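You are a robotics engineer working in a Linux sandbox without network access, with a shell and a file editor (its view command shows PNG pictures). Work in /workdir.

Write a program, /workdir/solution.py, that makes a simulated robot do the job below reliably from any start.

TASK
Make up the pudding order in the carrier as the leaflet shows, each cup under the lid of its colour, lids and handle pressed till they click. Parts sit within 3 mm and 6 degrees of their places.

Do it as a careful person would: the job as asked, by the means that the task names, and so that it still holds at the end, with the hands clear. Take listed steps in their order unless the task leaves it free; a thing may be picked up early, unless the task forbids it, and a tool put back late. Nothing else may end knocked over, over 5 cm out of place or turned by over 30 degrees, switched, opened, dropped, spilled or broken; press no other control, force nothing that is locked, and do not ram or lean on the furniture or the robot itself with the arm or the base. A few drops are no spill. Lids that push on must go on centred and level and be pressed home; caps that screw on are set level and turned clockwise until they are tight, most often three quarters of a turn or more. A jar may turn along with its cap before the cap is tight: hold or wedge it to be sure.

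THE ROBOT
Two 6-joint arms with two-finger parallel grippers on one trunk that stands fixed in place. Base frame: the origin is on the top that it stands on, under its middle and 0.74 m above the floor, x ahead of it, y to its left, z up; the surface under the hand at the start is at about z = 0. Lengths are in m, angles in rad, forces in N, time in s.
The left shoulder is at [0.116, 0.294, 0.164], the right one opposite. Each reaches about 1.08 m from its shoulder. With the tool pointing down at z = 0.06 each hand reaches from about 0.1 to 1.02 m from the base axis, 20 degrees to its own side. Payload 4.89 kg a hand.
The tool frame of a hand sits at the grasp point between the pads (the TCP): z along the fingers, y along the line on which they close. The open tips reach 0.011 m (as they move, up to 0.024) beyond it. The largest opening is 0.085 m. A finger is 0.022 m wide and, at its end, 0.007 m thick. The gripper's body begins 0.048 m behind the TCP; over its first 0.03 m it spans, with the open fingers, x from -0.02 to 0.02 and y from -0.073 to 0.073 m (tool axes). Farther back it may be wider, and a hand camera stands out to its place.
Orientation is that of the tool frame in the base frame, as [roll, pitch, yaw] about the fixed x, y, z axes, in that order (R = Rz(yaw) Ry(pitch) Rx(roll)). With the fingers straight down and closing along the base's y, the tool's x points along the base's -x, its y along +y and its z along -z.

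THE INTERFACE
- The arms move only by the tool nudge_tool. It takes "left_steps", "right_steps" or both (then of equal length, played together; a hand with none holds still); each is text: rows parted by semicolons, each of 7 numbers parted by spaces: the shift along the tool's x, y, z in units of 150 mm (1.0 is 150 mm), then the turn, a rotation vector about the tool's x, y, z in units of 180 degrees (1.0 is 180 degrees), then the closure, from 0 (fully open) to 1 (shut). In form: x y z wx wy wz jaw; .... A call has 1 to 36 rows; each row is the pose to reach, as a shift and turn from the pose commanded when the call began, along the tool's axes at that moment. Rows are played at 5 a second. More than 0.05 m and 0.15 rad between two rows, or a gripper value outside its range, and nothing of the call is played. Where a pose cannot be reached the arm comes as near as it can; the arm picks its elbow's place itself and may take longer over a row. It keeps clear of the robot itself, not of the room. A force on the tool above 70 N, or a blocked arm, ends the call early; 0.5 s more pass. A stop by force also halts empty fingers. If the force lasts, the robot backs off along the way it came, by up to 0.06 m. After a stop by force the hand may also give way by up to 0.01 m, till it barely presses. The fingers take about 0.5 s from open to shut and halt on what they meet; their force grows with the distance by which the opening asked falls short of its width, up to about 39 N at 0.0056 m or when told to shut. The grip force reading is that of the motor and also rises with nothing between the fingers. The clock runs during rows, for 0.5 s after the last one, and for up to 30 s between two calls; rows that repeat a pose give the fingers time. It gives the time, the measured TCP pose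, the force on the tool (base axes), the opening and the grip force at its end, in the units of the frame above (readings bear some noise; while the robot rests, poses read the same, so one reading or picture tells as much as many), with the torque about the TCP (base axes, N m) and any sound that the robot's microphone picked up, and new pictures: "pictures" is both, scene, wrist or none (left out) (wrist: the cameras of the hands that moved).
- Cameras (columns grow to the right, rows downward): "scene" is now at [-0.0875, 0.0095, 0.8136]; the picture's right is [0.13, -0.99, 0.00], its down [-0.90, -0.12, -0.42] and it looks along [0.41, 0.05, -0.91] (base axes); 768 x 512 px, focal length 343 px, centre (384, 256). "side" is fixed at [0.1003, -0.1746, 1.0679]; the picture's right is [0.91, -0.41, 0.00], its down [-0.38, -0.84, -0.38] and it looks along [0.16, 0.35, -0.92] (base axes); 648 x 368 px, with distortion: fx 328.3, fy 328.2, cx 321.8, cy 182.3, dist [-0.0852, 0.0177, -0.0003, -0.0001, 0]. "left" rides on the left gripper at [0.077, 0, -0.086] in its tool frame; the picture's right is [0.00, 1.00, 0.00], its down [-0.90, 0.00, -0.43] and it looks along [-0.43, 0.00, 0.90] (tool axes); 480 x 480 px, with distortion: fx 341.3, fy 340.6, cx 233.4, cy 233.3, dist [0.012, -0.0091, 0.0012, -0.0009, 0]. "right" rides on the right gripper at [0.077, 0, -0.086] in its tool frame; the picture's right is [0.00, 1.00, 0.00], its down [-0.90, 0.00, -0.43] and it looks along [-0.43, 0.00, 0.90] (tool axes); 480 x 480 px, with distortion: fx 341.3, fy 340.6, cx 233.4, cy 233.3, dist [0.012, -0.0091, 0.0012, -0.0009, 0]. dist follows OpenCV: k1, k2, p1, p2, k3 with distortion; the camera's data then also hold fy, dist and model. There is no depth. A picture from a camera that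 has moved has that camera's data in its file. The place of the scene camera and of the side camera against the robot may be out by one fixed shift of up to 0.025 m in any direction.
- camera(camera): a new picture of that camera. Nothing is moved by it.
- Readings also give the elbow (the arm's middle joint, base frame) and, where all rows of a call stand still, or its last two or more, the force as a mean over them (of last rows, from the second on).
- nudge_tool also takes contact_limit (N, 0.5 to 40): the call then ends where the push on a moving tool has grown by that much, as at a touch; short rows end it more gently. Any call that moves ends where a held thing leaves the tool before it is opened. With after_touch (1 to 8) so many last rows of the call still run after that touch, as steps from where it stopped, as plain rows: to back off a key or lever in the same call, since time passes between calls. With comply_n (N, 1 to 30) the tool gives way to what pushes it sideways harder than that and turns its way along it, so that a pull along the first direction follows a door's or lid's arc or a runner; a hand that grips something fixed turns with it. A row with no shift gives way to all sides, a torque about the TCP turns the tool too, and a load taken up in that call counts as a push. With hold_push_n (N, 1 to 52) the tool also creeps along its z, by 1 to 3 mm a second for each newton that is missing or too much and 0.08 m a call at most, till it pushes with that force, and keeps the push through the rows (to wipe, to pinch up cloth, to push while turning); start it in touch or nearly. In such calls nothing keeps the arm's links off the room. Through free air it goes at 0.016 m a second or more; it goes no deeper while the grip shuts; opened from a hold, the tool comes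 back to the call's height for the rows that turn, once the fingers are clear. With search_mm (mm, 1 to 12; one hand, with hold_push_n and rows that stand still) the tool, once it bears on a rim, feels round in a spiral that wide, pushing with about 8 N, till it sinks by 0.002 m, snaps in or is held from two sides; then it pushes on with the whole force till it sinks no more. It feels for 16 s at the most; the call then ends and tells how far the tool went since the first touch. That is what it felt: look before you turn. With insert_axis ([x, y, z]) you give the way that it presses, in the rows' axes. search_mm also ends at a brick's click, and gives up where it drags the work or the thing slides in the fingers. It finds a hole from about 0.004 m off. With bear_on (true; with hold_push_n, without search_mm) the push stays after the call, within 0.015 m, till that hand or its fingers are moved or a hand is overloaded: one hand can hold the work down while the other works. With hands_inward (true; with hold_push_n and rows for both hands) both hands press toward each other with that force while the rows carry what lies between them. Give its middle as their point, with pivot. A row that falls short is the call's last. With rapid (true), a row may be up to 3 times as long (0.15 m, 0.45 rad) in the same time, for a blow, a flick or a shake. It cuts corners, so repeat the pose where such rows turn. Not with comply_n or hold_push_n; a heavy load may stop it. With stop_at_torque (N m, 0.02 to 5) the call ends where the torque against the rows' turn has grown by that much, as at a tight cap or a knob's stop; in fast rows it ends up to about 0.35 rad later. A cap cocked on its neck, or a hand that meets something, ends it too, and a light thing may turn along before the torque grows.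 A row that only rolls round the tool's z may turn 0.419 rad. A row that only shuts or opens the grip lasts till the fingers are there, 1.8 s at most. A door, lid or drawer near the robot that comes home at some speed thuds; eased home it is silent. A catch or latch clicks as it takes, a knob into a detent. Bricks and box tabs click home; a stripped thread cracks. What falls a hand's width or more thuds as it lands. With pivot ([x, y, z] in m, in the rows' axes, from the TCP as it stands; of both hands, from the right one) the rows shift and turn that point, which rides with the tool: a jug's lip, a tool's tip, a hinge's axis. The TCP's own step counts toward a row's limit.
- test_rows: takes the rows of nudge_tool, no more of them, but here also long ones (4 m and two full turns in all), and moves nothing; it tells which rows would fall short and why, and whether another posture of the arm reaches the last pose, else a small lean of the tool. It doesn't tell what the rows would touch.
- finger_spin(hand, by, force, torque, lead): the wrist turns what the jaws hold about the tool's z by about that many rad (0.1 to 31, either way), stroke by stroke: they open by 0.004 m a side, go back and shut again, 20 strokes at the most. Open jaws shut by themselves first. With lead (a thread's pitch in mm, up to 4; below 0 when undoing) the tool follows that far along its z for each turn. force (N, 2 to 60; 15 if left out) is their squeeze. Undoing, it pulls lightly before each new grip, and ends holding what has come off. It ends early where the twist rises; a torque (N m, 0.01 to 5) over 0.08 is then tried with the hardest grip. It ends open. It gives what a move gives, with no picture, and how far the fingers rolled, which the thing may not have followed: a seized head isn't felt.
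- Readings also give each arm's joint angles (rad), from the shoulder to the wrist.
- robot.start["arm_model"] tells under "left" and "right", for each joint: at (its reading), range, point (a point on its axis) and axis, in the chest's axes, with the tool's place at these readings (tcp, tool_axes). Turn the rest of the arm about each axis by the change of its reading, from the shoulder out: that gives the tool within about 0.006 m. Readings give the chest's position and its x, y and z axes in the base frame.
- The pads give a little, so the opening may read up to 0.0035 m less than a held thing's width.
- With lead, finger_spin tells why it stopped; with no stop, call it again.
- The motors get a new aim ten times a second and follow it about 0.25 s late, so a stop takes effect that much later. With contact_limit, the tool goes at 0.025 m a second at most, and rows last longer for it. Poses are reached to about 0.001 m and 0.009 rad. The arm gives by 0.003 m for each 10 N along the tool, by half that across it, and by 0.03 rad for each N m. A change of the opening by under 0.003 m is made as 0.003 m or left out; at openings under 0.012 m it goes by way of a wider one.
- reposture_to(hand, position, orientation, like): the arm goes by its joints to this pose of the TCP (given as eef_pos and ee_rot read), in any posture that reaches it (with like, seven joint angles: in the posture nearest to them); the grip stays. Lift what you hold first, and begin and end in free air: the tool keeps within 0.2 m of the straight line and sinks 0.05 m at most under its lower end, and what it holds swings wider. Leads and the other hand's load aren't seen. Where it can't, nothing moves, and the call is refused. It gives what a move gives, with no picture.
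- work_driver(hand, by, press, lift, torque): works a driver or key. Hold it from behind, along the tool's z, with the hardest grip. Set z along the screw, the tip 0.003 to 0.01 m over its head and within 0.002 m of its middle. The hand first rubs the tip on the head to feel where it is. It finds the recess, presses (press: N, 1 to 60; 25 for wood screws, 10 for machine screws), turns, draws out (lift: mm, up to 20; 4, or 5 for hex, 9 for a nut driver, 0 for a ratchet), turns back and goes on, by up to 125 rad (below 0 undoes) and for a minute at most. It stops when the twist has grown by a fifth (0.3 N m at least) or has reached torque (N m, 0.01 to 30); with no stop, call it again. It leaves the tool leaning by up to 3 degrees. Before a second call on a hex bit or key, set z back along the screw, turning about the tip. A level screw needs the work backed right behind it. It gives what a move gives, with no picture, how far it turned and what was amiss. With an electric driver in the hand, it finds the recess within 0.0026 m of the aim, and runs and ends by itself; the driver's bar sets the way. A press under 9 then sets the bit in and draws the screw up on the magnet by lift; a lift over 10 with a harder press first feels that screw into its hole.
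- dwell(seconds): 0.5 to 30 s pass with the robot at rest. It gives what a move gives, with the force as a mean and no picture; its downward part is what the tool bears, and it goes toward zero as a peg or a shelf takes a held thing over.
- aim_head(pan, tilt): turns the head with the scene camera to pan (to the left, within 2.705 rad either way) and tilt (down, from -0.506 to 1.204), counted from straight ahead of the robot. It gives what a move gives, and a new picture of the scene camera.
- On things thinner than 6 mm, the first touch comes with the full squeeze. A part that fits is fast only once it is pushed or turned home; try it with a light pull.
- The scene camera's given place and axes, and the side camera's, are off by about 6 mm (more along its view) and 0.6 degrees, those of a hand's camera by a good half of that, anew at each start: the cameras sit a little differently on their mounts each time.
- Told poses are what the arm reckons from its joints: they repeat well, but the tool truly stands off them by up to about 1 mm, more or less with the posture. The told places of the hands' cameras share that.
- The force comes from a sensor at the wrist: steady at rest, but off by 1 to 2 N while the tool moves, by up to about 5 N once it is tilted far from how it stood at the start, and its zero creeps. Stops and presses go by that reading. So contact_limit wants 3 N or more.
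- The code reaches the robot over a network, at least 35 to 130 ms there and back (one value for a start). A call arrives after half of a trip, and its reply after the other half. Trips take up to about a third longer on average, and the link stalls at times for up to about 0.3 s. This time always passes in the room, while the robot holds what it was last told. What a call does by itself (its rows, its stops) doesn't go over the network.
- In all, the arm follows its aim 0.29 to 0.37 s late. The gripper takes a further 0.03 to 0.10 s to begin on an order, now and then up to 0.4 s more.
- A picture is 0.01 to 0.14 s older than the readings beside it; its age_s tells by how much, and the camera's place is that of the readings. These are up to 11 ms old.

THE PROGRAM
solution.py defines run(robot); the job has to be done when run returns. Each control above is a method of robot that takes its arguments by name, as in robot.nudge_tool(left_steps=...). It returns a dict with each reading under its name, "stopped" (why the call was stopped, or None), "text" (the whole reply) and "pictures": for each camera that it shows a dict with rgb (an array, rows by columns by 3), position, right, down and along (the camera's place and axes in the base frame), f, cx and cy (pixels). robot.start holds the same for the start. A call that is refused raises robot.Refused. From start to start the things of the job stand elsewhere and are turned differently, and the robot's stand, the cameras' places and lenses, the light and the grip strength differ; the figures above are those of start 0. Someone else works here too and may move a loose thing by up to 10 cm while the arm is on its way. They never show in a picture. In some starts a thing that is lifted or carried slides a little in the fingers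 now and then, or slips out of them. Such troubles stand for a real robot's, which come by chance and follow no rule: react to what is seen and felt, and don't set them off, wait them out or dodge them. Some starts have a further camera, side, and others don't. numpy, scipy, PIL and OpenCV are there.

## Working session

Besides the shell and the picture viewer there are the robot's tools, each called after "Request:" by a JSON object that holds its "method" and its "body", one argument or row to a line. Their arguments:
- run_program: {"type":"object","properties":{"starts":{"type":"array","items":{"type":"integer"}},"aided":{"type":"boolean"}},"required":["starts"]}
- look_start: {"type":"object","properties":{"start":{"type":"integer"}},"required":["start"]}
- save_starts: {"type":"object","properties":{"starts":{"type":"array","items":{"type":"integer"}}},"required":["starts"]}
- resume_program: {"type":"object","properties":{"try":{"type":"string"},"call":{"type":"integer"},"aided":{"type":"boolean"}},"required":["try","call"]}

Start 0 reads:
time: 0.0
left_eef_pos: [0.5101, 0.4747, 0.3475]
left_ee_rot: [3.142, 0.002, 3.142]
left_force: [0.0, 0.0, 0.0]
left_moment: [0.0, 0.0, 0.0]
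left_gripper_width: 0.0853
left_grasp_force: 0.1
left_joint angles: [-0.421, -0.14, 0.0, 1.698, 1.56, 1.571, -0.422]
left_elbow: [0.0089, 0.3892, 0.5851]
right_eef_pos: [0.5607, -0.0121, 0.3135]
right_ee_rot: [3.141, 0.0, -3.142]
right_force: [0.0, 0.0, 0.0]
right_moment: [0.0, 0.0, 0.0]
right_gripper_width: 0.0853
right_grasp_force: 0.0
right_joint angles: [0.475, 0.335, 0.0, 1.26, 1.597, 1.571, 0.475]
right_elbow: [0.1809, -0.3499, 0.5649]
chest position: [-0.0, 0.0001, 0.164]
chest axes: [[1.0, 0.0, 0.0], [0.0, 1.0, 0.0], [0.0, 0.0, 1.0]]
head pan, tilt: [0.131, 1.141]
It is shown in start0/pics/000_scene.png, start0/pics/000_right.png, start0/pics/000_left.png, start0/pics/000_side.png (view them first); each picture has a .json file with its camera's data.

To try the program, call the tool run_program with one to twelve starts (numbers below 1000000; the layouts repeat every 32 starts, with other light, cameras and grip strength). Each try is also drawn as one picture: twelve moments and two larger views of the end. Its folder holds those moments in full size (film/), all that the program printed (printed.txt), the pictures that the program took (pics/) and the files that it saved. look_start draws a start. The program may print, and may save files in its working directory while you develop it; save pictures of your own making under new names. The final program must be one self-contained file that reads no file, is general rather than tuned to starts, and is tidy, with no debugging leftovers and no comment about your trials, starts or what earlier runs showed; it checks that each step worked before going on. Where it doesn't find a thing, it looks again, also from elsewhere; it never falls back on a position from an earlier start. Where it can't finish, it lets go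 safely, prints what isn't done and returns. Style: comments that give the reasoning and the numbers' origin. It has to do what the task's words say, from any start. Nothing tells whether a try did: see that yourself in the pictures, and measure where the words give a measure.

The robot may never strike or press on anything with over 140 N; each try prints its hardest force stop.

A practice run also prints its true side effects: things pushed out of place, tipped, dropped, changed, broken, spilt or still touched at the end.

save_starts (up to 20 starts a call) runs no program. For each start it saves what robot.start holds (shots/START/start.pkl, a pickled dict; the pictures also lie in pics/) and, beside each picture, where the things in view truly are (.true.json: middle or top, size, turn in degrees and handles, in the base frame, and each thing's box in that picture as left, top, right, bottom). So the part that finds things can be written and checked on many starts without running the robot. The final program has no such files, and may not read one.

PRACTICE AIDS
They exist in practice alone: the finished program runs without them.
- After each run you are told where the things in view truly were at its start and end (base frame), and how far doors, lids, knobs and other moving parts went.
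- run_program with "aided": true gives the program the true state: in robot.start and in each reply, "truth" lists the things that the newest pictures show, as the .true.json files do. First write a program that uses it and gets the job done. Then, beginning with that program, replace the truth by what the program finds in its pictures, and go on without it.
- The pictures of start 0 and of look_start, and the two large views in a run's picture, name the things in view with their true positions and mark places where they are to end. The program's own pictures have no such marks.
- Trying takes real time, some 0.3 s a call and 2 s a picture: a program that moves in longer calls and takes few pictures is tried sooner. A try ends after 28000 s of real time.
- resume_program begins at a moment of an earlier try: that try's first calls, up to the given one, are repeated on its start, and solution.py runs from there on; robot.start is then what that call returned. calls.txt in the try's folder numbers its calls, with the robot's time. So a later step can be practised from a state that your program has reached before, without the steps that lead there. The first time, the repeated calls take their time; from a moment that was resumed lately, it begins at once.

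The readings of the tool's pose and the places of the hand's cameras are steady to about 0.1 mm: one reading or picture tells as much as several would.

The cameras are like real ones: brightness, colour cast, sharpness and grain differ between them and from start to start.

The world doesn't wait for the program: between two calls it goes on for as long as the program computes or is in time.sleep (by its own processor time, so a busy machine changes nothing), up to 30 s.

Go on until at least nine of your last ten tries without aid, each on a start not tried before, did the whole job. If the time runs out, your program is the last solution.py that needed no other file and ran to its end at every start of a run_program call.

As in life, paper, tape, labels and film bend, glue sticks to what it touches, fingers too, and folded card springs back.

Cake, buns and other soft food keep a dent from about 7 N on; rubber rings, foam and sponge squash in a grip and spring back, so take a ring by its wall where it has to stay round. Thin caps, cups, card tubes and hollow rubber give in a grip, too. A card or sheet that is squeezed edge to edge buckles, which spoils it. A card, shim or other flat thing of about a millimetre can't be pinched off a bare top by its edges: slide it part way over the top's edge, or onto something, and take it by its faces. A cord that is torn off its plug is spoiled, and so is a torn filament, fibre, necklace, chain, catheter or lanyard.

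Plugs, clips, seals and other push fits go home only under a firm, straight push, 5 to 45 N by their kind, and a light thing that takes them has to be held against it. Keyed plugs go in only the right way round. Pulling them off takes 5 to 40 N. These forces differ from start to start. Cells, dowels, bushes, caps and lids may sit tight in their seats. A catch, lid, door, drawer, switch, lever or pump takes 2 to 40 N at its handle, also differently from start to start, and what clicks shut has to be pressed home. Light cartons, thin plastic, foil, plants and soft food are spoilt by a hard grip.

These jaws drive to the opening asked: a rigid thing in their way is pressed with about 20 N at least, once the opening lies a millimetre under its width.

```bash
cd /workdir; ls -laR . | head -50; cat start0/pics/*.json; nproc; free -g; python3 -c "import cv2, scipy, numpy; print(cv2.__version__, scipy.__version__, numpy.__version__)"; pip list 2>/dev/null
```

```text
.:
total 16
drwxr-xr-x  4 agent agent 4096 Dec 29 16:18 .
drwxr-xr-x 22 root  root  4096 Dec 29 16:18 ..
drwxr-xr-x  2 agent agent 4096 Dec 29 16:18 pics
drwxr-xr-x  3 agent agent 4096 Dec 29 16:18 start0

./pics:
total 8
drwxr-xr-x 2 agent agent 4096 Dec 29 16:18 .
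drwxr-xr-x 4 agent agent 4096 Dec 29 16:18 ..

./start0:
total 12
drwxr-xr-x 3 agent agent 4096 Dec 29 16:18 .
drwxr-xr-x 4 agent agent 4096 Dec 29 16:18 ..
drwxr-xr-x 2 agent agent 4096 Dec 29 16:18 pics

./start0/pics:
total 1472
drwxr-xr-x 2 agent agent   4096 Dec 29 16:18 .
drwxr-xr-x 3 agent agent   4096 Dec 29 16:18 ..
-rw-r--r-- 1 agent agent    265 Jan  1  1970 000_left.json
-rw-r--r-- 1 agent agent 314174 Jan  1  1970 000_left.png
-rw-r--r-- 1 agent agent    275 Jan  1  1970 000_right.json
-rw-r--r-- 1 agent agent 329988 Jan  1  1970 000_right.png
-rw-r--r-- 1 agent agent    198 Jan  1  1970 000_scene.json
-rw-r--r-- 1 agent agent 472103 Jan  1  1970 000_scene.png
-rw-r--r-- 1 agent agent    278 Jan  1  1970 000_side.json
-rw-r--r-- 1 agent agent 358106 Jan  1  1970 000_side.png
{"position": [0.433, 0.4755, 0.4345], "right": [0.0003, 1.0, 0.0], "down": [0.9018, -0.0003, 0.432], "along": [0.432, -0.0, -0.9018], "f": 341.3, "cx": 233.4, "cy": 233.3, "fy": 340.6, "dist": [0.012, -0.0091, 0.0012, -0.0009, 0], "model": "radial", "age_s": 0.114}{"position": [0.4837, -0.0125, 0.4001], "right": [-0.0006, 1.0, -0.0002], "down": [0.9022, 0.0006, 0.4313], "along": [0.4313, 0.0001, -0.9022], "f": 341.3, "cx": 233.4, "cy": 233.3, "fy": 340.6, "dist": [0.012, -0.0091, 0.0012, -0.0009, 0], "model": "radial", "age_s": 0.112}{"position": [-0.0875, 0.0095, 0.8136], "right": [0.1301, -0.9915, 0.0], "down": [-0.9013, -0.1182, -0.4168], "along": [0.4132, 0.0542, -0.909], "f": 343.2, "cx": 384.0, "cy": 256.0, "age_s": 0.109}{"position": [0.1003, -0.1746, 1.0679], "right": [0.9133, -0.4072, 0.0], "down": [-0.3758, -0.8431, -0.3847], "along": [0.1566, 0.3514, -0.923], "f": 328.3, "cx": 321.8, "cy": 182.3, "fy": 328.2, "dist": [-0.0852, 0.0177, -0.0003, -0.0001, 0], "model": "radial", "age_s":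 0.121}2
               total        used        free      shared  buff/cache   available
Mem:               3           0           3           0           0           3
Swap:              0           0           0
4.12.0 1.16.1 2.3.5
```

View /workdir/start0/pics/000_scene.png

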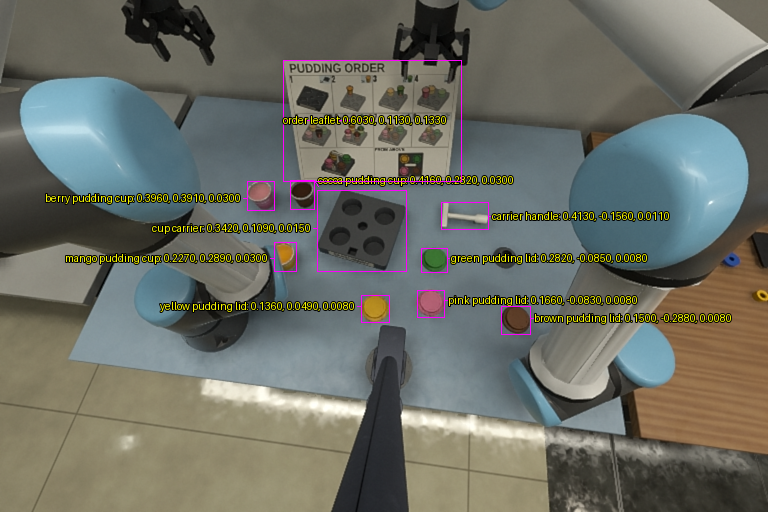

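View /workdir/start0/pics/000_right.png

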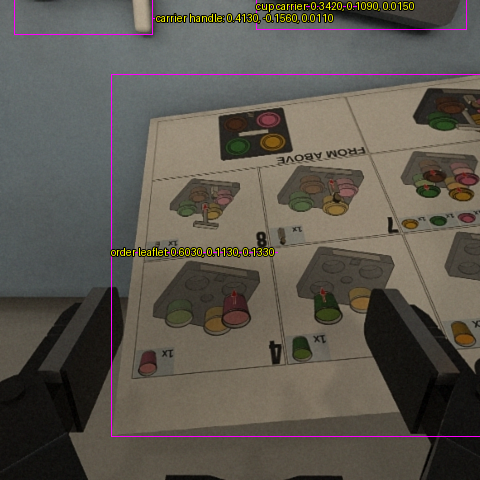

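View /workdir/start0/pics/000_left.png

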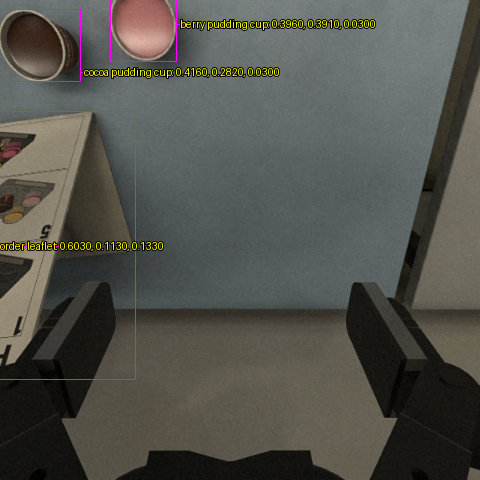

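View /workdir/start0/pics/000_side.png

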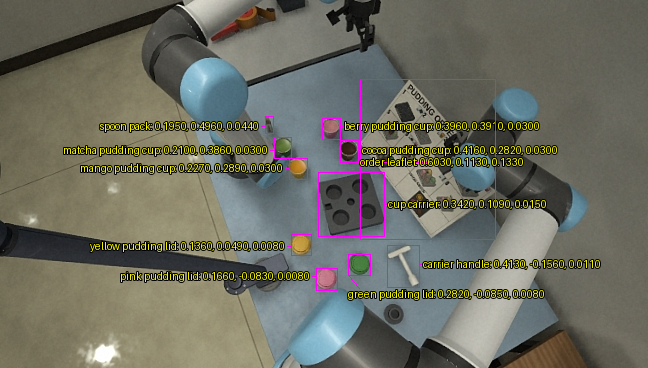

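Request:
{"method": "save_starts", "body": {
  "starts": [0,1,2,3,4,5,6,7,8,9,10,11,12,13,14,15]
}}

```text
shots/0: start.pkl, pics/000_scene.true.json, pics/000_right.true.json, pics/000_left.true.json, pics/000_side.true.json
shots/1: start.pkl, pics/000_scene.true.json, pics/000_right.true.json, pics/000_left.true.json, pics/000_side.true.json
shots/2: start.pkl, pics/000_scene.true.json, pics/000_right.true.json, pics/000_left.true.json, pics/000_side.true.json
shots/3: start.pkl, pics/000_scene.true.json, pics/000_right.true.json, pics/000_left.true.json, pics/000_side.true.json
shots/4: start.pkl, pics/000_scene.true.json, pics/000_right.true.json, pics/000_left.true.json, pics/000_side.true.json
shots/5: start.pkl, pics/000_scene.true.json, pics/000_right.true.json, pics/000_left.true.json, pics/000_side.true.json
shots/6: start.pkl, pics/000_scene.true.json, pics/000_right.true.json, pics/000_left.true.json, pics/000_side.true.json
shots/7: start.pkl, pics/000_scene.true.json, pics/000_right.true.json, pics/000_left.true.json, pics/000_side.true.json
shots/8: start.pkl, pics/000_scene.true.json, pics/000_right.true.json, pics/000_left.true.json, pics/000_side.true.json
shots/9: start.pkl, pics/000_scene.true.json, pics/000_right.true.json, pics/000_left.true.json, pics/000_side.true.json
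shots/10: start.pkl, pics/000_scene.true.json, pics/000_right.true.json, pics/000_left.true.json, pics/000_side.true.json
shots/11: start.pkl, pics/000_scene.true.json, pics/000_right.true.json, pics/000_left.true.json, pics/000_side.true.json
shots/12: start.pkl, pics/000_scene.true.json, pics/000_right.true.json, pics/000_left.true.json, pics/000_side.true.json
shots/13: start.pkl, pics/000_scene.true.json, pics/000_right.true.json, pics/000_left.true.json, pics/000_side.true.json
shots/14: start.pkl, pics/000_scene.true.json, pics/000_right.true.json, pics/000_left.true.json, pics/000_side.true.json
shots/15: start.pkl, pics/000_scene.true.json, pics/000_right.true.json, pics/000_left.true.json, pics/000_side.true.json
```

Request:
{"method": "save_starts", "body": {
  "starts": [16,17,18,19,20,21,22,23,24,25,26,27,28,29,30,31]
}}

```text
shots/16: start.pkl, pics/000_scene.true.json, pics/000_right.true.json, pics/000_left.true.json, pics/000_side.true.json
shots/17: start.pkl, pics/000_scene.true.json, pics/000_right.true.json, pics/000_left.true.json, pics/000_side.true.json
shots/18: start.pkl, pics/000_scene.true.json, pics/000_right.true.json, pics/000_left.true.json, pics/000_side.true.json
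shots/19: start.pkl, pics/000_scene.true.json, pics/000_right.true.json, pics/000_left.true.json, pics/000_side.true.json
shots/20: start.pkl, pics/000_scene.true.json, pics/000_right.true.json, pics/000_left.true.json, pics/000_side.true.json
shots/21: start.pkl, pics/000_scene.true.json, pics/000_right.true.json, pics/000_left.true.json, pics/000_side.true.json
shots/22: start.pkl, pics/000_scene.true.json, pics/000_right.true.json, pics/000_left.true.json, pics/000_side.true.json
shots/23: start.pkl, pics/000_scene.true.json, pics/000_right.true.json, pics/000_left.true.json, pics/000_side.true.json
shots/24: start.pkl, pics/000_scene.true.json, pics/000_right.true.json, pics/000_left.true.json, pics/000_side.true.json
shots/25: start.pkl, pics/000_scene.true.json, pics/000_right.true.json, pics/000_left.true.json, pics/000_side.true.json
shots/26: start.pkl, pics/000_scene.true.json, pics/000_right.true.json, pics/000_left.true.json, pics/000_side.true.json
shots/27: start.pkl, pics/000_scene.true.json, pics/000_right.true.json, pics/000_left.true.json, pics/000_side.true.json
shots/28: start.pkl, pics/000_scene.true.json, pics/000_right.true.json, pics/000_left.true.json, pics/000_side.true.json
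shots/29: start.pkl, pics/000_scene.true.json, pics/000_right.true.json, pics/000_left.true.json, pics/000_side.true.json
shots/30: start.pkl, pics/000_scene.true.json, pics/000_right.true.json, pics/000_left.true.json, pics/000_side.true.json
shots/31: start.pkl, pics/000_scene.true.json, pics/000_right.true.json, pics/000_left.true.json, pics/000_side.true.json
```

```bash
cd /workdir; ls -R shots/0 shots/1; for f in shots/0/pics/*.true.json; do echo $f; cat $f; echo; done; python3 -c "
import pickle
d=pickle.load(open('shots/0/start.pkl','rb'))
for k,v in d.items():
    if k=='pictures':
        for c,p in v.items(): print(c,{a:(b if a!='rgb' else b.shape) for a,b in p.items()})
    else: print(k,':',v)
"
```

```text
shots/0:
pics
start.pkl

shots/0/pics:
000_left.json
000_left.png
000_left.true.json
000_right.json
000_right.png
000_right.true.json
000_scene.json
000_scene.png
000_scene.true.json
000_side.json
000_side.png
000_side.true.json

shots/1:
pics
start.pkl

shots/1/pics:
000_left.json
000_left.png
000_left.true.json
000_right.json
000_right.png
000_right.true.json
000_scene.json
000_scene.png
000_scene.true.json
000_side.json
000_side.png
000_side.true.json
shots/0/pics/000_left.true.json
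{"time_s": 0.0, "things": [{"name": "cup carrier", "centre": [0.342, 0.109, 0.015], "size": [0.184, 0.184, 0.03], "yaw": -101.0, "tilt": 0, "foot_top_z": [0.0, 0.03]}, {"name": "mango pudding cup", "centre": [0.227, 0.289, 0.03], "size": [0.062, 0.062, 0.06], "yaw": -114.0, "tilt": 0, "foot_top_z": [0.0, 0.06]}, {"name": "matcha pudding cup", "centre": [0.21, 0.386, 0.03], "size": [0.062, 0.062, 0.06], "yaw": -25.0, "tilt": 0, "foot_top_z": [0.0, 0.06]}, {"name": "berry pudding cup", "centre": [0.396, 0.391, 0.03], "size": [0.062, 0.062, 0.06], "yaw": 23.0, "tilt": 0, "foot_top_z": [0.0, 0.06], "box": [110, -14, 176, 61]}, {"name": "cocoa pudding cup", "centre": [0.416, 0.282, 0.03], "size": [0.062, 0.062, 0.06], "yaw": -80.0, "tilt": 0, "foot_top_z": [0.0, 0.06], "box": [-1, 9, 80, 81]}, {"name": "spoon pack", "centre": [0.195, 0.496, 0.044], "size": [0.019, 0.019, 0.088], "yaw": -105.0, "tilt": 0, "foot_top_z": [0.0, 0.088]}, {"name": "yellow pudding lid", "centre": [0.136, 0.049, 0.008], "size": [0.068, 0.068, 0.016], "yaw": 157.0, "tilt": 0, "foot_top_z": [0.0, 0.016]}, {"name": "green pudding lid", "centre": [0.282, -0.085, 0.008], "size": [0.068, 0.068, 0.016], "yaw": -108.0, "tilt": 0, "foot_top_z": [0.0, 0.016]}, {"name": "pink pudding lid", "centre": [0.166, -0.083, 0.008], "size": [0.068, 0.068, 0.016], "yaw": -124.0, "tilt": 0, "foot_top_z": [0.0, 0.016]}, {"name": "brown pudding lid", "centre": [0.15, -0.288, 0.008], "size": [0.068, 0.068, 0.016], "yaw": 41.0, "tilt": 0, "foot_top_z": [0.0, 0.016]}, {"name": "carrier handle", "centre": [0.413, -0.156, 0.011], "size": [0.08, 0.024, 0.12], "yaw": 179.0, "tilt": 92, "foot_top_z": [-0.004, 0.025]}, {"name": "order leaflet", "centre": [0.603, 0.113, 0.133], "size": [0.42, 0.193, 0.265], "yaw": -82.0, "tilt": 0, "foot_top_z":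 [0.0, 0.265], "box": [-16, 111, 135, 379]}]}
shots/0/pics/000_right.true.json
{"time_s": 0.0, "things": [{"name": "cup carrier", "centre": [0.342, 0.109, 0.015], "size": [0.184, 0.184, 0.03], "yaw": -101.0, "tilt": 0, "foot_top_z": [0.0, 0.03], "box": [256, -14, 466, 29]}, {"name": "mango pudding cup", "centre": [0.227, 0.289, 0.03], "size": [0.062, 0.062, 0.06], "yaw": -114.0, "tilt": 0, "foot_top_z": [0.0, 0.06]}, {"name": "matcha pudding cup", "centre": [0.21, 0.386, 0.03], "size": [0.062, 0.062, 0.06], "yaw": -25.0, "tilt": 0, "foot_top_z": [0.0, 0.06]}, {"name": "berry pudding cup", "centre": [0.396, 0.391, 0.03], "size": [0.062, 0.062, 0.06], "yaw": 23.0, "tilt": 0, "foot_top_z": [0.0, 0.06]}, {"name": "cocoa pudding cup", "centre": [0.416, 0.282, 0.03], "size": [0.062, 0.062, 0.06], "yaw": -80.0, "tilt": 0, "foot_top_z": [0.0, 0.06]}, {"name": "spoon pack", "centre": [0.195, 0.496, 0.044], "size": [0.019, 0.019, 0.088], "yaw": -105.0, "tilt": 0, "foot_top_z": [0.0, 0.088]}, {"name": "yellow pudding lid", "centre": [0.136, 0.049, 0.008], "size": [0.068, 0.068, 0.016], "yaw": 157.0, "tilt": 0, "foot_top_z": [0.0, 0.016]}, {"name": "green pudding lid", "centre": [0.282, -0.085, 0.008], "size": [0.068, 0.068, 0.016], "yaw": -108.0, "tilt": 0, "foot_top_z": [0.0, 0.016]}, {"name": "pink pudding lid", "centre": [0.166, -0.083, 0.008], "size": [0.068, 0.068, 0.016], "yaw": -124.0, "tilt": 0, "foot_top_z": [0.0, 0.016]}, {"name": "brown pudding lid", "centre": [0.15, -0.288, 0.008], "size": [0.068, 0.068, 0.016], "yaw": 41.0, "tilt": 0, "foot_top_z": [0.0, 0.016]}, {"name": "carrier handle", "centre": [0.413, -0.156, 0.011], "size": [0.08, 0.024, 0.12], "yaw": 179.0, "tilt": 92, "foot_top_z": [-0.004, 0.025], "box": [14, -14, 152, 34]}, {"name": "order leaflet", "centre":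 [0.603, 0.113, 0.133], "size": [0.42, 0.193, 0.265], "yaw": -82.0, "tilt": 0, "foot_top_z": [0.0, 0.265], "box": [111, 74, 482, 436]}]}
shots/0/pics/000_scene.true.json
{"time_s": 0.0, "things": [{"name": "cup carrier", "centre": [0.342, 0.109, 0.015], "size": [0.184, 0.184, 0.03], "yaw": -101.0, "tilt": 0, "foot_top_z": [0.0, 0.03], "box": [317, 190, 406, 271]}, {"name": "mango pudding cup", "centre": [0.227, 0.289, 0.03], "size": [0.062, 0.062, 0.06], "yaw": -114.0, "tilt": 0, "foot_top_z": [0.0, 0.06], "box": [274, 242, 296, 271]}, {"name": "matcha pudding cup", "centre": [0.21, 0.386, 0.03], "size": [0.062, 0.062, 0.06], "yaw": -25.0, "tilt": 0, "foot_top_z": [0.0, 0.06]}, {"name": "berry pudding cup", "centre": [0.396, 0.391, 0.03], "size": [0.062, 0.062, 0.06], "yaw": 23.0, "tilt": 0, "foot_top_z": [0.0, 0.06], "box": [247, 181, 274, 210]}, {"name": "cocoa pudding cup", "centre": [0.416, 0.282, 0.03], "size": [0.062, 0.062, 0.06], "yaw": -80.0, "tilt": 0, "foot_top_z": [0.0, 0.06], "box": [290, 180, 314, 209]}, {"name": "spoon pack", "centre": [0.195, 0.496, 0.044], "size": [0.019, 0.019, 0.088], "yaw": -105.0, "tilt": 0, "foot_top_z": [0.0, 0.088]}, {"name": "yellow pudding lid", "centre": [0.136, 0.049, 0.008], "size": [0.068, 0.068, 0.016], "yaw": 157.0, "tilt": 0, "foot_top_z": [0.0, 0.016], "box": [361, 295, 389, 322]}, {"name": "green pudding lid", "centre": [0.282, -0.085, 0.008], "size": [0.068, 0.068, 0.016], "yaw": -108.0, "tilt": 0, "foot_top_z": [0.0, 0.016], "box": [421, 248, 447, 272]}, {"name": "pink pudding lid", "centre": [0.166, -0.083, 0.008], "size": [0.068, 0.068, 0.016], "yaw": -124.0, "tilt": 0, "foot_top_z": [0.0, 0.016], "box": [417, 290, 444, 317]}, {"name": "brown pudding lid", "centre": [0.15, -0.288, 0.008], "size": [0.068, 0.068, 0.016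], "yaw": 41.0, "tilt": 0, "foot_top_z": [0.0, 0.016], "box": [501, 306, 530, 334]}, {"name": "carrier handle", "centre": [0.413, -0.156, 0.011], "size": [0.08, 0.024, 0.12], "yaw": 179.0, "tilt": 92, "foot_top_z": [-0.004, 0.025], "box": [441, 202, 488, 229]}, {"name": "order leaflet", "centre": [0.603, 0.113, 0.133], "size": [0.42, 0.193, 0.265], "yaw": -82.0, "tilt": 0, "foot_top_z": [0.0, 0.265], "box": [283, 60, 461, 181]}]}
shots/0/pics/000_side.true.json
{"time_s": 0.0, "things": [{"name": "cup carrier", "centre": [0.342, 0.109, 0.015], "size": [0.184, 0.184, 0.03], "yaw": -101.0, "tilt": 0, "foot_top_z": [0.0, 0.03], "box": [318, 172, 384, 236]}, {"name": "mango pudding cup", "centre": [0.227, 0.289, 0.03], "size": [0.062, 0.062, 0.06], "yaw": -114.0, "tilt": 0, "foot_top_z": [0.0, 0.06], "box": [289, 158, 307, 179]}, {"name": "matcha pudding cup", "centre": [0.21, 0.386, 0.03], "size": [0.062, 0.062, 0.06], "yaw": -25.0, "tilt": 0, "foot_top_z": [0.0, 0.06], "box": [274, 137, 291, 158]}, {"name": "berry pudding cup", "centre": [0.396, 0.391, 0.03], "size": [0.062, 0.062, 0.06], "yaw": 23.0, "tilt": 0, "foot_top_z": [0.0, 0.06], "box": [322, 118, 340, 139]}, {"name": "cocoa pudding cup", "centre": [0.416, 0.282, 0.03], "size": [0.062, 0.062, 0.06], "yaw": -80.0, "tilt": 0, "foot_top_z": [0.0, 0.06], "box": [340, 140, 358, 162]}, {"name": "spoon pack", "centre": [0.195, 0.496, 0.044], "size": [0.019, 0.019, 0.088], "yaw": -105.0, "tilt": 0, "foot_top_z": [0.0, 0.088], "box": [265, 116, 273, 133]}, {"name": "yellow pudding lid", "centre": [0.136, 0.049, 0.008], "size": [0.068, 0.068, 0.016], "yaw": 157.0, "tilt": 0, "foot_top_z": [0.0, 0.016], "box": [291, 234, 311, 255]}, {"name": "green pudding lid", "centre": [0.282, -0.085, 0.008], "size": [0.068, 0.068, 0.016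], "yaw": -108.0, "tilt": 0, "foot_top_z": [0.0, 0.016], "box": [348, 254, 370, 275]}, {"name": "pink pudding lid", "centre": [0.166, -0.083, 0.008], "size": [0.068, 0.068, 0.016], "yaw": -124.0, "tilt": 0, "foot_top_z": [0.0, 0.016], "box": [316, 268, 337, 290]}, {"name": "brown pudding lid", "centre": [0.15, -0.288, 0.008], "size": [0.068, 0.068, 0.016], "yaw": 41.0, "tilt": 0, "foot_top_z": [0.0, 0.016]}, {"name": "carrier handle", "centre": [0.413, -0.156, 0.011], "size": [0.08, 0.024, 0.12], "yaw": 179.0, "tilt": 92, "foot_top_z": [-0.004, 0.025], "box": [387, 245, 419, 287]}, {"name": "order leaflet", "centre": [0.603, 0.113, 0.133], "size": [0.42, 0.193, 0.265], "yaw": -82.0, "tilt": 0, "foot_top_z": [0.0, 0.265], "box": [360, 79, 495, 239]}]}
stopped : None
text : time: 0.0
left_eef_pos: [0.5101, 0.4747, 0.3475]
left_ee_rot: [3.142, 0.002, 3.142]
left_force: [0.0, 0.0, 0.0]
left_moment: [0.0, 0.0, 0.0]
left_gripper_width: 0.0853
left_grasp_force: 0.1
left_joint angles: [-0.421, -0.14, 0.0, 1.698, 1.56, 1.571, -0.422]
left_elbow: [0.0089, 0.3892, 0.5851]
right_eef_pos: [0.5607, -0.0121, 0.3135]
right_ee_rot: [3.141, 0.0, -3.142]
right_force: [0.0, 0.0, 0.0]
right_moment: [0.0, 0.0, 0.0]
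right_gripper_width: 0.0853
right_grasp_force: 0.0
right_joint angles: [0.475, 0.335, 0.0, 1.26, 1.597, 1.571, 0.475]
right_elbow: [0.1809, -0.3499, 0.5649]
chest position: [-0.0, 0.0001, 0.164]
chest axes: [[1.0, 0.0, 0.0], [0.0, 1.0, 0.0], [0.0, 0.0, 1.0]]
head pan, tilt: [0.131, 1.141]
time : 0.0
left_eef_pos : [0.5101, 0.4747, 0.3475]
left_ee_rot : [3.142, 0.002, 3.142]
left_force : [0.0, 0.0, 0.0]
left_moment : [0.0, 0.0, 0.0]
left_gripper_width : 0.0853
left_grasp_force : 0.1
left_joint angles : [-0.421, -0.14, 0.0, 1.698, 1.56, 1.571, -0.422]
left_elbow : [0.0089, 0.3892, 0.5851]
right_eef_pos : [0.5607, -0.0121, 0.3135]
right_ee_rot : [3.141, 0.0, -3.142]
right_force : [0.0, 0.0, 0.0]
right_moment : [0.0, 0.0, 0.0]
right_gripper_width : 0.0853
right_grasp_force : 0.0
right_joint angles : [0.475, 0.335, 0.0, 1.26, 1.597, 1.571, 0.475]
right_elbow : [0.1809, -0.3499, 0.5649]
chest position : [-0.0, 0.0001, 0.164]
chest axes : [[1.0, 0.0, 0.0], [0.0, 1.0, 0.0], [0.0, 0.0, 1.0]]
head pan, tilt : [0.131, 1.141]
scene {'position': array([-0.0875,  0.0095,  0.8136]), 'right': array([ 0.1301, -0.9915,  0.    ]), 'down': array([-0.9013, -0.1182, -0.4168]), 'along': array([ 0.4132,  0.0542, -0.909 ]), 'f': 343.2, 'cx': 384.0, 'cy': 256.0, 'age_s': 0.109, 'rgb': (512, 768, 3)}
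right {'position': array([ 0.4837, -0.0125,  0.4001]), 'right': array([-6.e-04,  1.e+00, -2.e-04]), 'down': array([9.022e-01, 6.000e-04, 4.313e-01]), 'along': array([ 4.313e-01,  1.000e-04, -9.022e-01]), 'f': 341.3, 'cx': 233.4, 'cy': 233.3, 'fy': 340.6, 'dist': array([ 0.012 , -0.0091,  0.0012, -0.0009,  0.    ]), 'model': 'radial', 'age_s': 0.112, 'rgb': (480, 480, 3)}
left {'position': array([0.433 , 0.4755, 0.4345]), 'right': array([3.e-04, 1.e+00, 0.e+00]), 'down': array([ 9.018e-01, -3.000e-04,  4.320e-01]), 'along': array([ 0.432 , -0.    , -0.9018]), 'f': 341.3, 'cx': 233.4, 'cy': 233.3, 'fy': 340.6, 'dist': array([ 0.012 , -0.0091,  0.0012, -0.0009,  0.    ]), 'model': 'radial', 'age_s': 0.114, 'rgb': (480, 480, 3)}
side {'position': array([ 0.1003, -0.1746,  1.0679]), 'right': array([ 0.9133, -0.4072,  0.    ]), 'down': array([-0.3758, -0.8431, -0.3847]), 'along': array([ 0.1566,  0.3514, -0.923 ]), 'f': 328.3, 'cx': 321.8, 'cy': 182.3, 'fy': 328.2, 'dist': array([-0.0852,  0.0177, -0.0003, -0.0001,  0.    ]), 'model': 'radial', 'age_s': 0.121, 'rgb': (368, 648, 3)}
arm_model : {'left': {'at': [-0.42115, -0.13945, 0.0, 1.69838, 1.56032, 1.57062, -0.42202], 'range': [[-2.96706, 2.96706], [-1.65806, 1.95477], [0.0, 0.0], [0.03491, 2.86234], [-1.15192, 4.76475], [-2.96706, 2.96706], [-3.05433, 3.05433]], 'point': [[0.06, 0.42, 0.0], [0.1164, 0.2941, 0.0], [0.1164, 0.2941, 0.0], [0.0089, 0.3894, 0.4209], [0.3666, 0.5497, 0.4256], [0.4186, 0.4338, 0.4256], [0.51, 0.4747, 0.3257]], 'axis': [[0.0, 0.0, -1.0], [-0.4089, 0.9126, 0.0], [0.0, 0.0, 0.0], [-0.4089, 0.9126, 0.0], [0.4089, -0.9126, 0.0], [0.9126, 0.4089, 0.0013], [-0.0013, -0.0004, 1.0]], 'slides': [False, False, False, False, False, False, False], 'tcp': [0.5101, 0.4748, 0.1836], 'tool_axes': [[-1.0, 0.0008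, -0.0013], [0.0008, 1.0, 0.0004], [0.0013, 0.0004, -1.0]]}, 'right': {'at': [0.47456, 0.33493, 0.0, 1.261, 1.59645, 1.57097, 0.47403], 'range': [[-2.96706, 2.96706], [-1.65806, 1.95477], [0.0, 0.0], [0.03491, 2.86234], [-1.15192, 4.76475], [-2.96706, 2.96706], [-3.05433, 3.05433]], 'point': [[0.06, -0.42, 0.0], [-0.0031, -0.2973, 0.0], [-0.0031, -0.2973, 0.0], [0.181, -0.3499, 0.4014], [0.5296, -0.1709, 0.3916], [0.4716, -0.0579, 0.3916], [0.5606, -0.0122, 0.2917]], 'axis': [[0.0, 0.0, 1.0], [-0.457, 0.8895, 0.0], [0.0, 0.0, 0.0], [-0.457, 0.8895, 0.0], [0.457, -0.8895, 0.0], [-0.8895, -0.457, -0.0007], [0.0007, 0.0002, -1.0]], 'slides': [False, False, False, False, False, False, False], 'tcp': [0.5607, -0.0121, 0.1497], 'tool_axes': [[-1.0, -0.0006, -0.0007], [-0.0006, 1.0, 0.0002], [0.0007, 0.0002, -1.0]]}}
```

Request:
{"method": "look_start", "body": {
  "start": 1
}}

```text
time: 0.0
left_eef_pos: [0.5564, 0.2856, 0.3372]
left_ee_rot: [3.142, 0.0, 3.141]
left_force: [0.0, 0.0, 0.0]
left_moment: [0.0, 0.0, 0.0]
left_gripper_width: 0.0852
left_grasp_force: 0.1
left_joint angles: [0.0, 0.01, 0.0, 1.585, 1.595, 1.571, 0.0]
left_elbow: [0.0639, 0.413, 0.5889]
right_eef_pos: [0.5473, -0.1218, 0.2573]
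right_ee_rot: [-3.14, 0.0, -3.14]
right_force: [0.0, 0.0, 0.0]
right_moment: [0.0, 0.0, 0.0]
right_gripper_width: 0.0852
right_grasp_force: 0.0
right_joint angles: [0.312, 0.171, 0.0, 1.614, 1.785, 1.571, 0.311]
right_elbow: [0.1272, -0.3909, 0.5831]
chest position: [0.0, -0.0001, 0.1638]
chest axes: [[1.0, 0.0, 0.0], [0.0, 1.0, 0.0], [0.0, 0.0, 1.0]]
head pan, tilt: [0.108, 1.112]
pictures: runs/003_start1/pics/000_scene.png, runs/003_start1/pics/000_right.png, runs/003_start1/pics/000_left.png, runs/003_start1/pics/000_side.png
```

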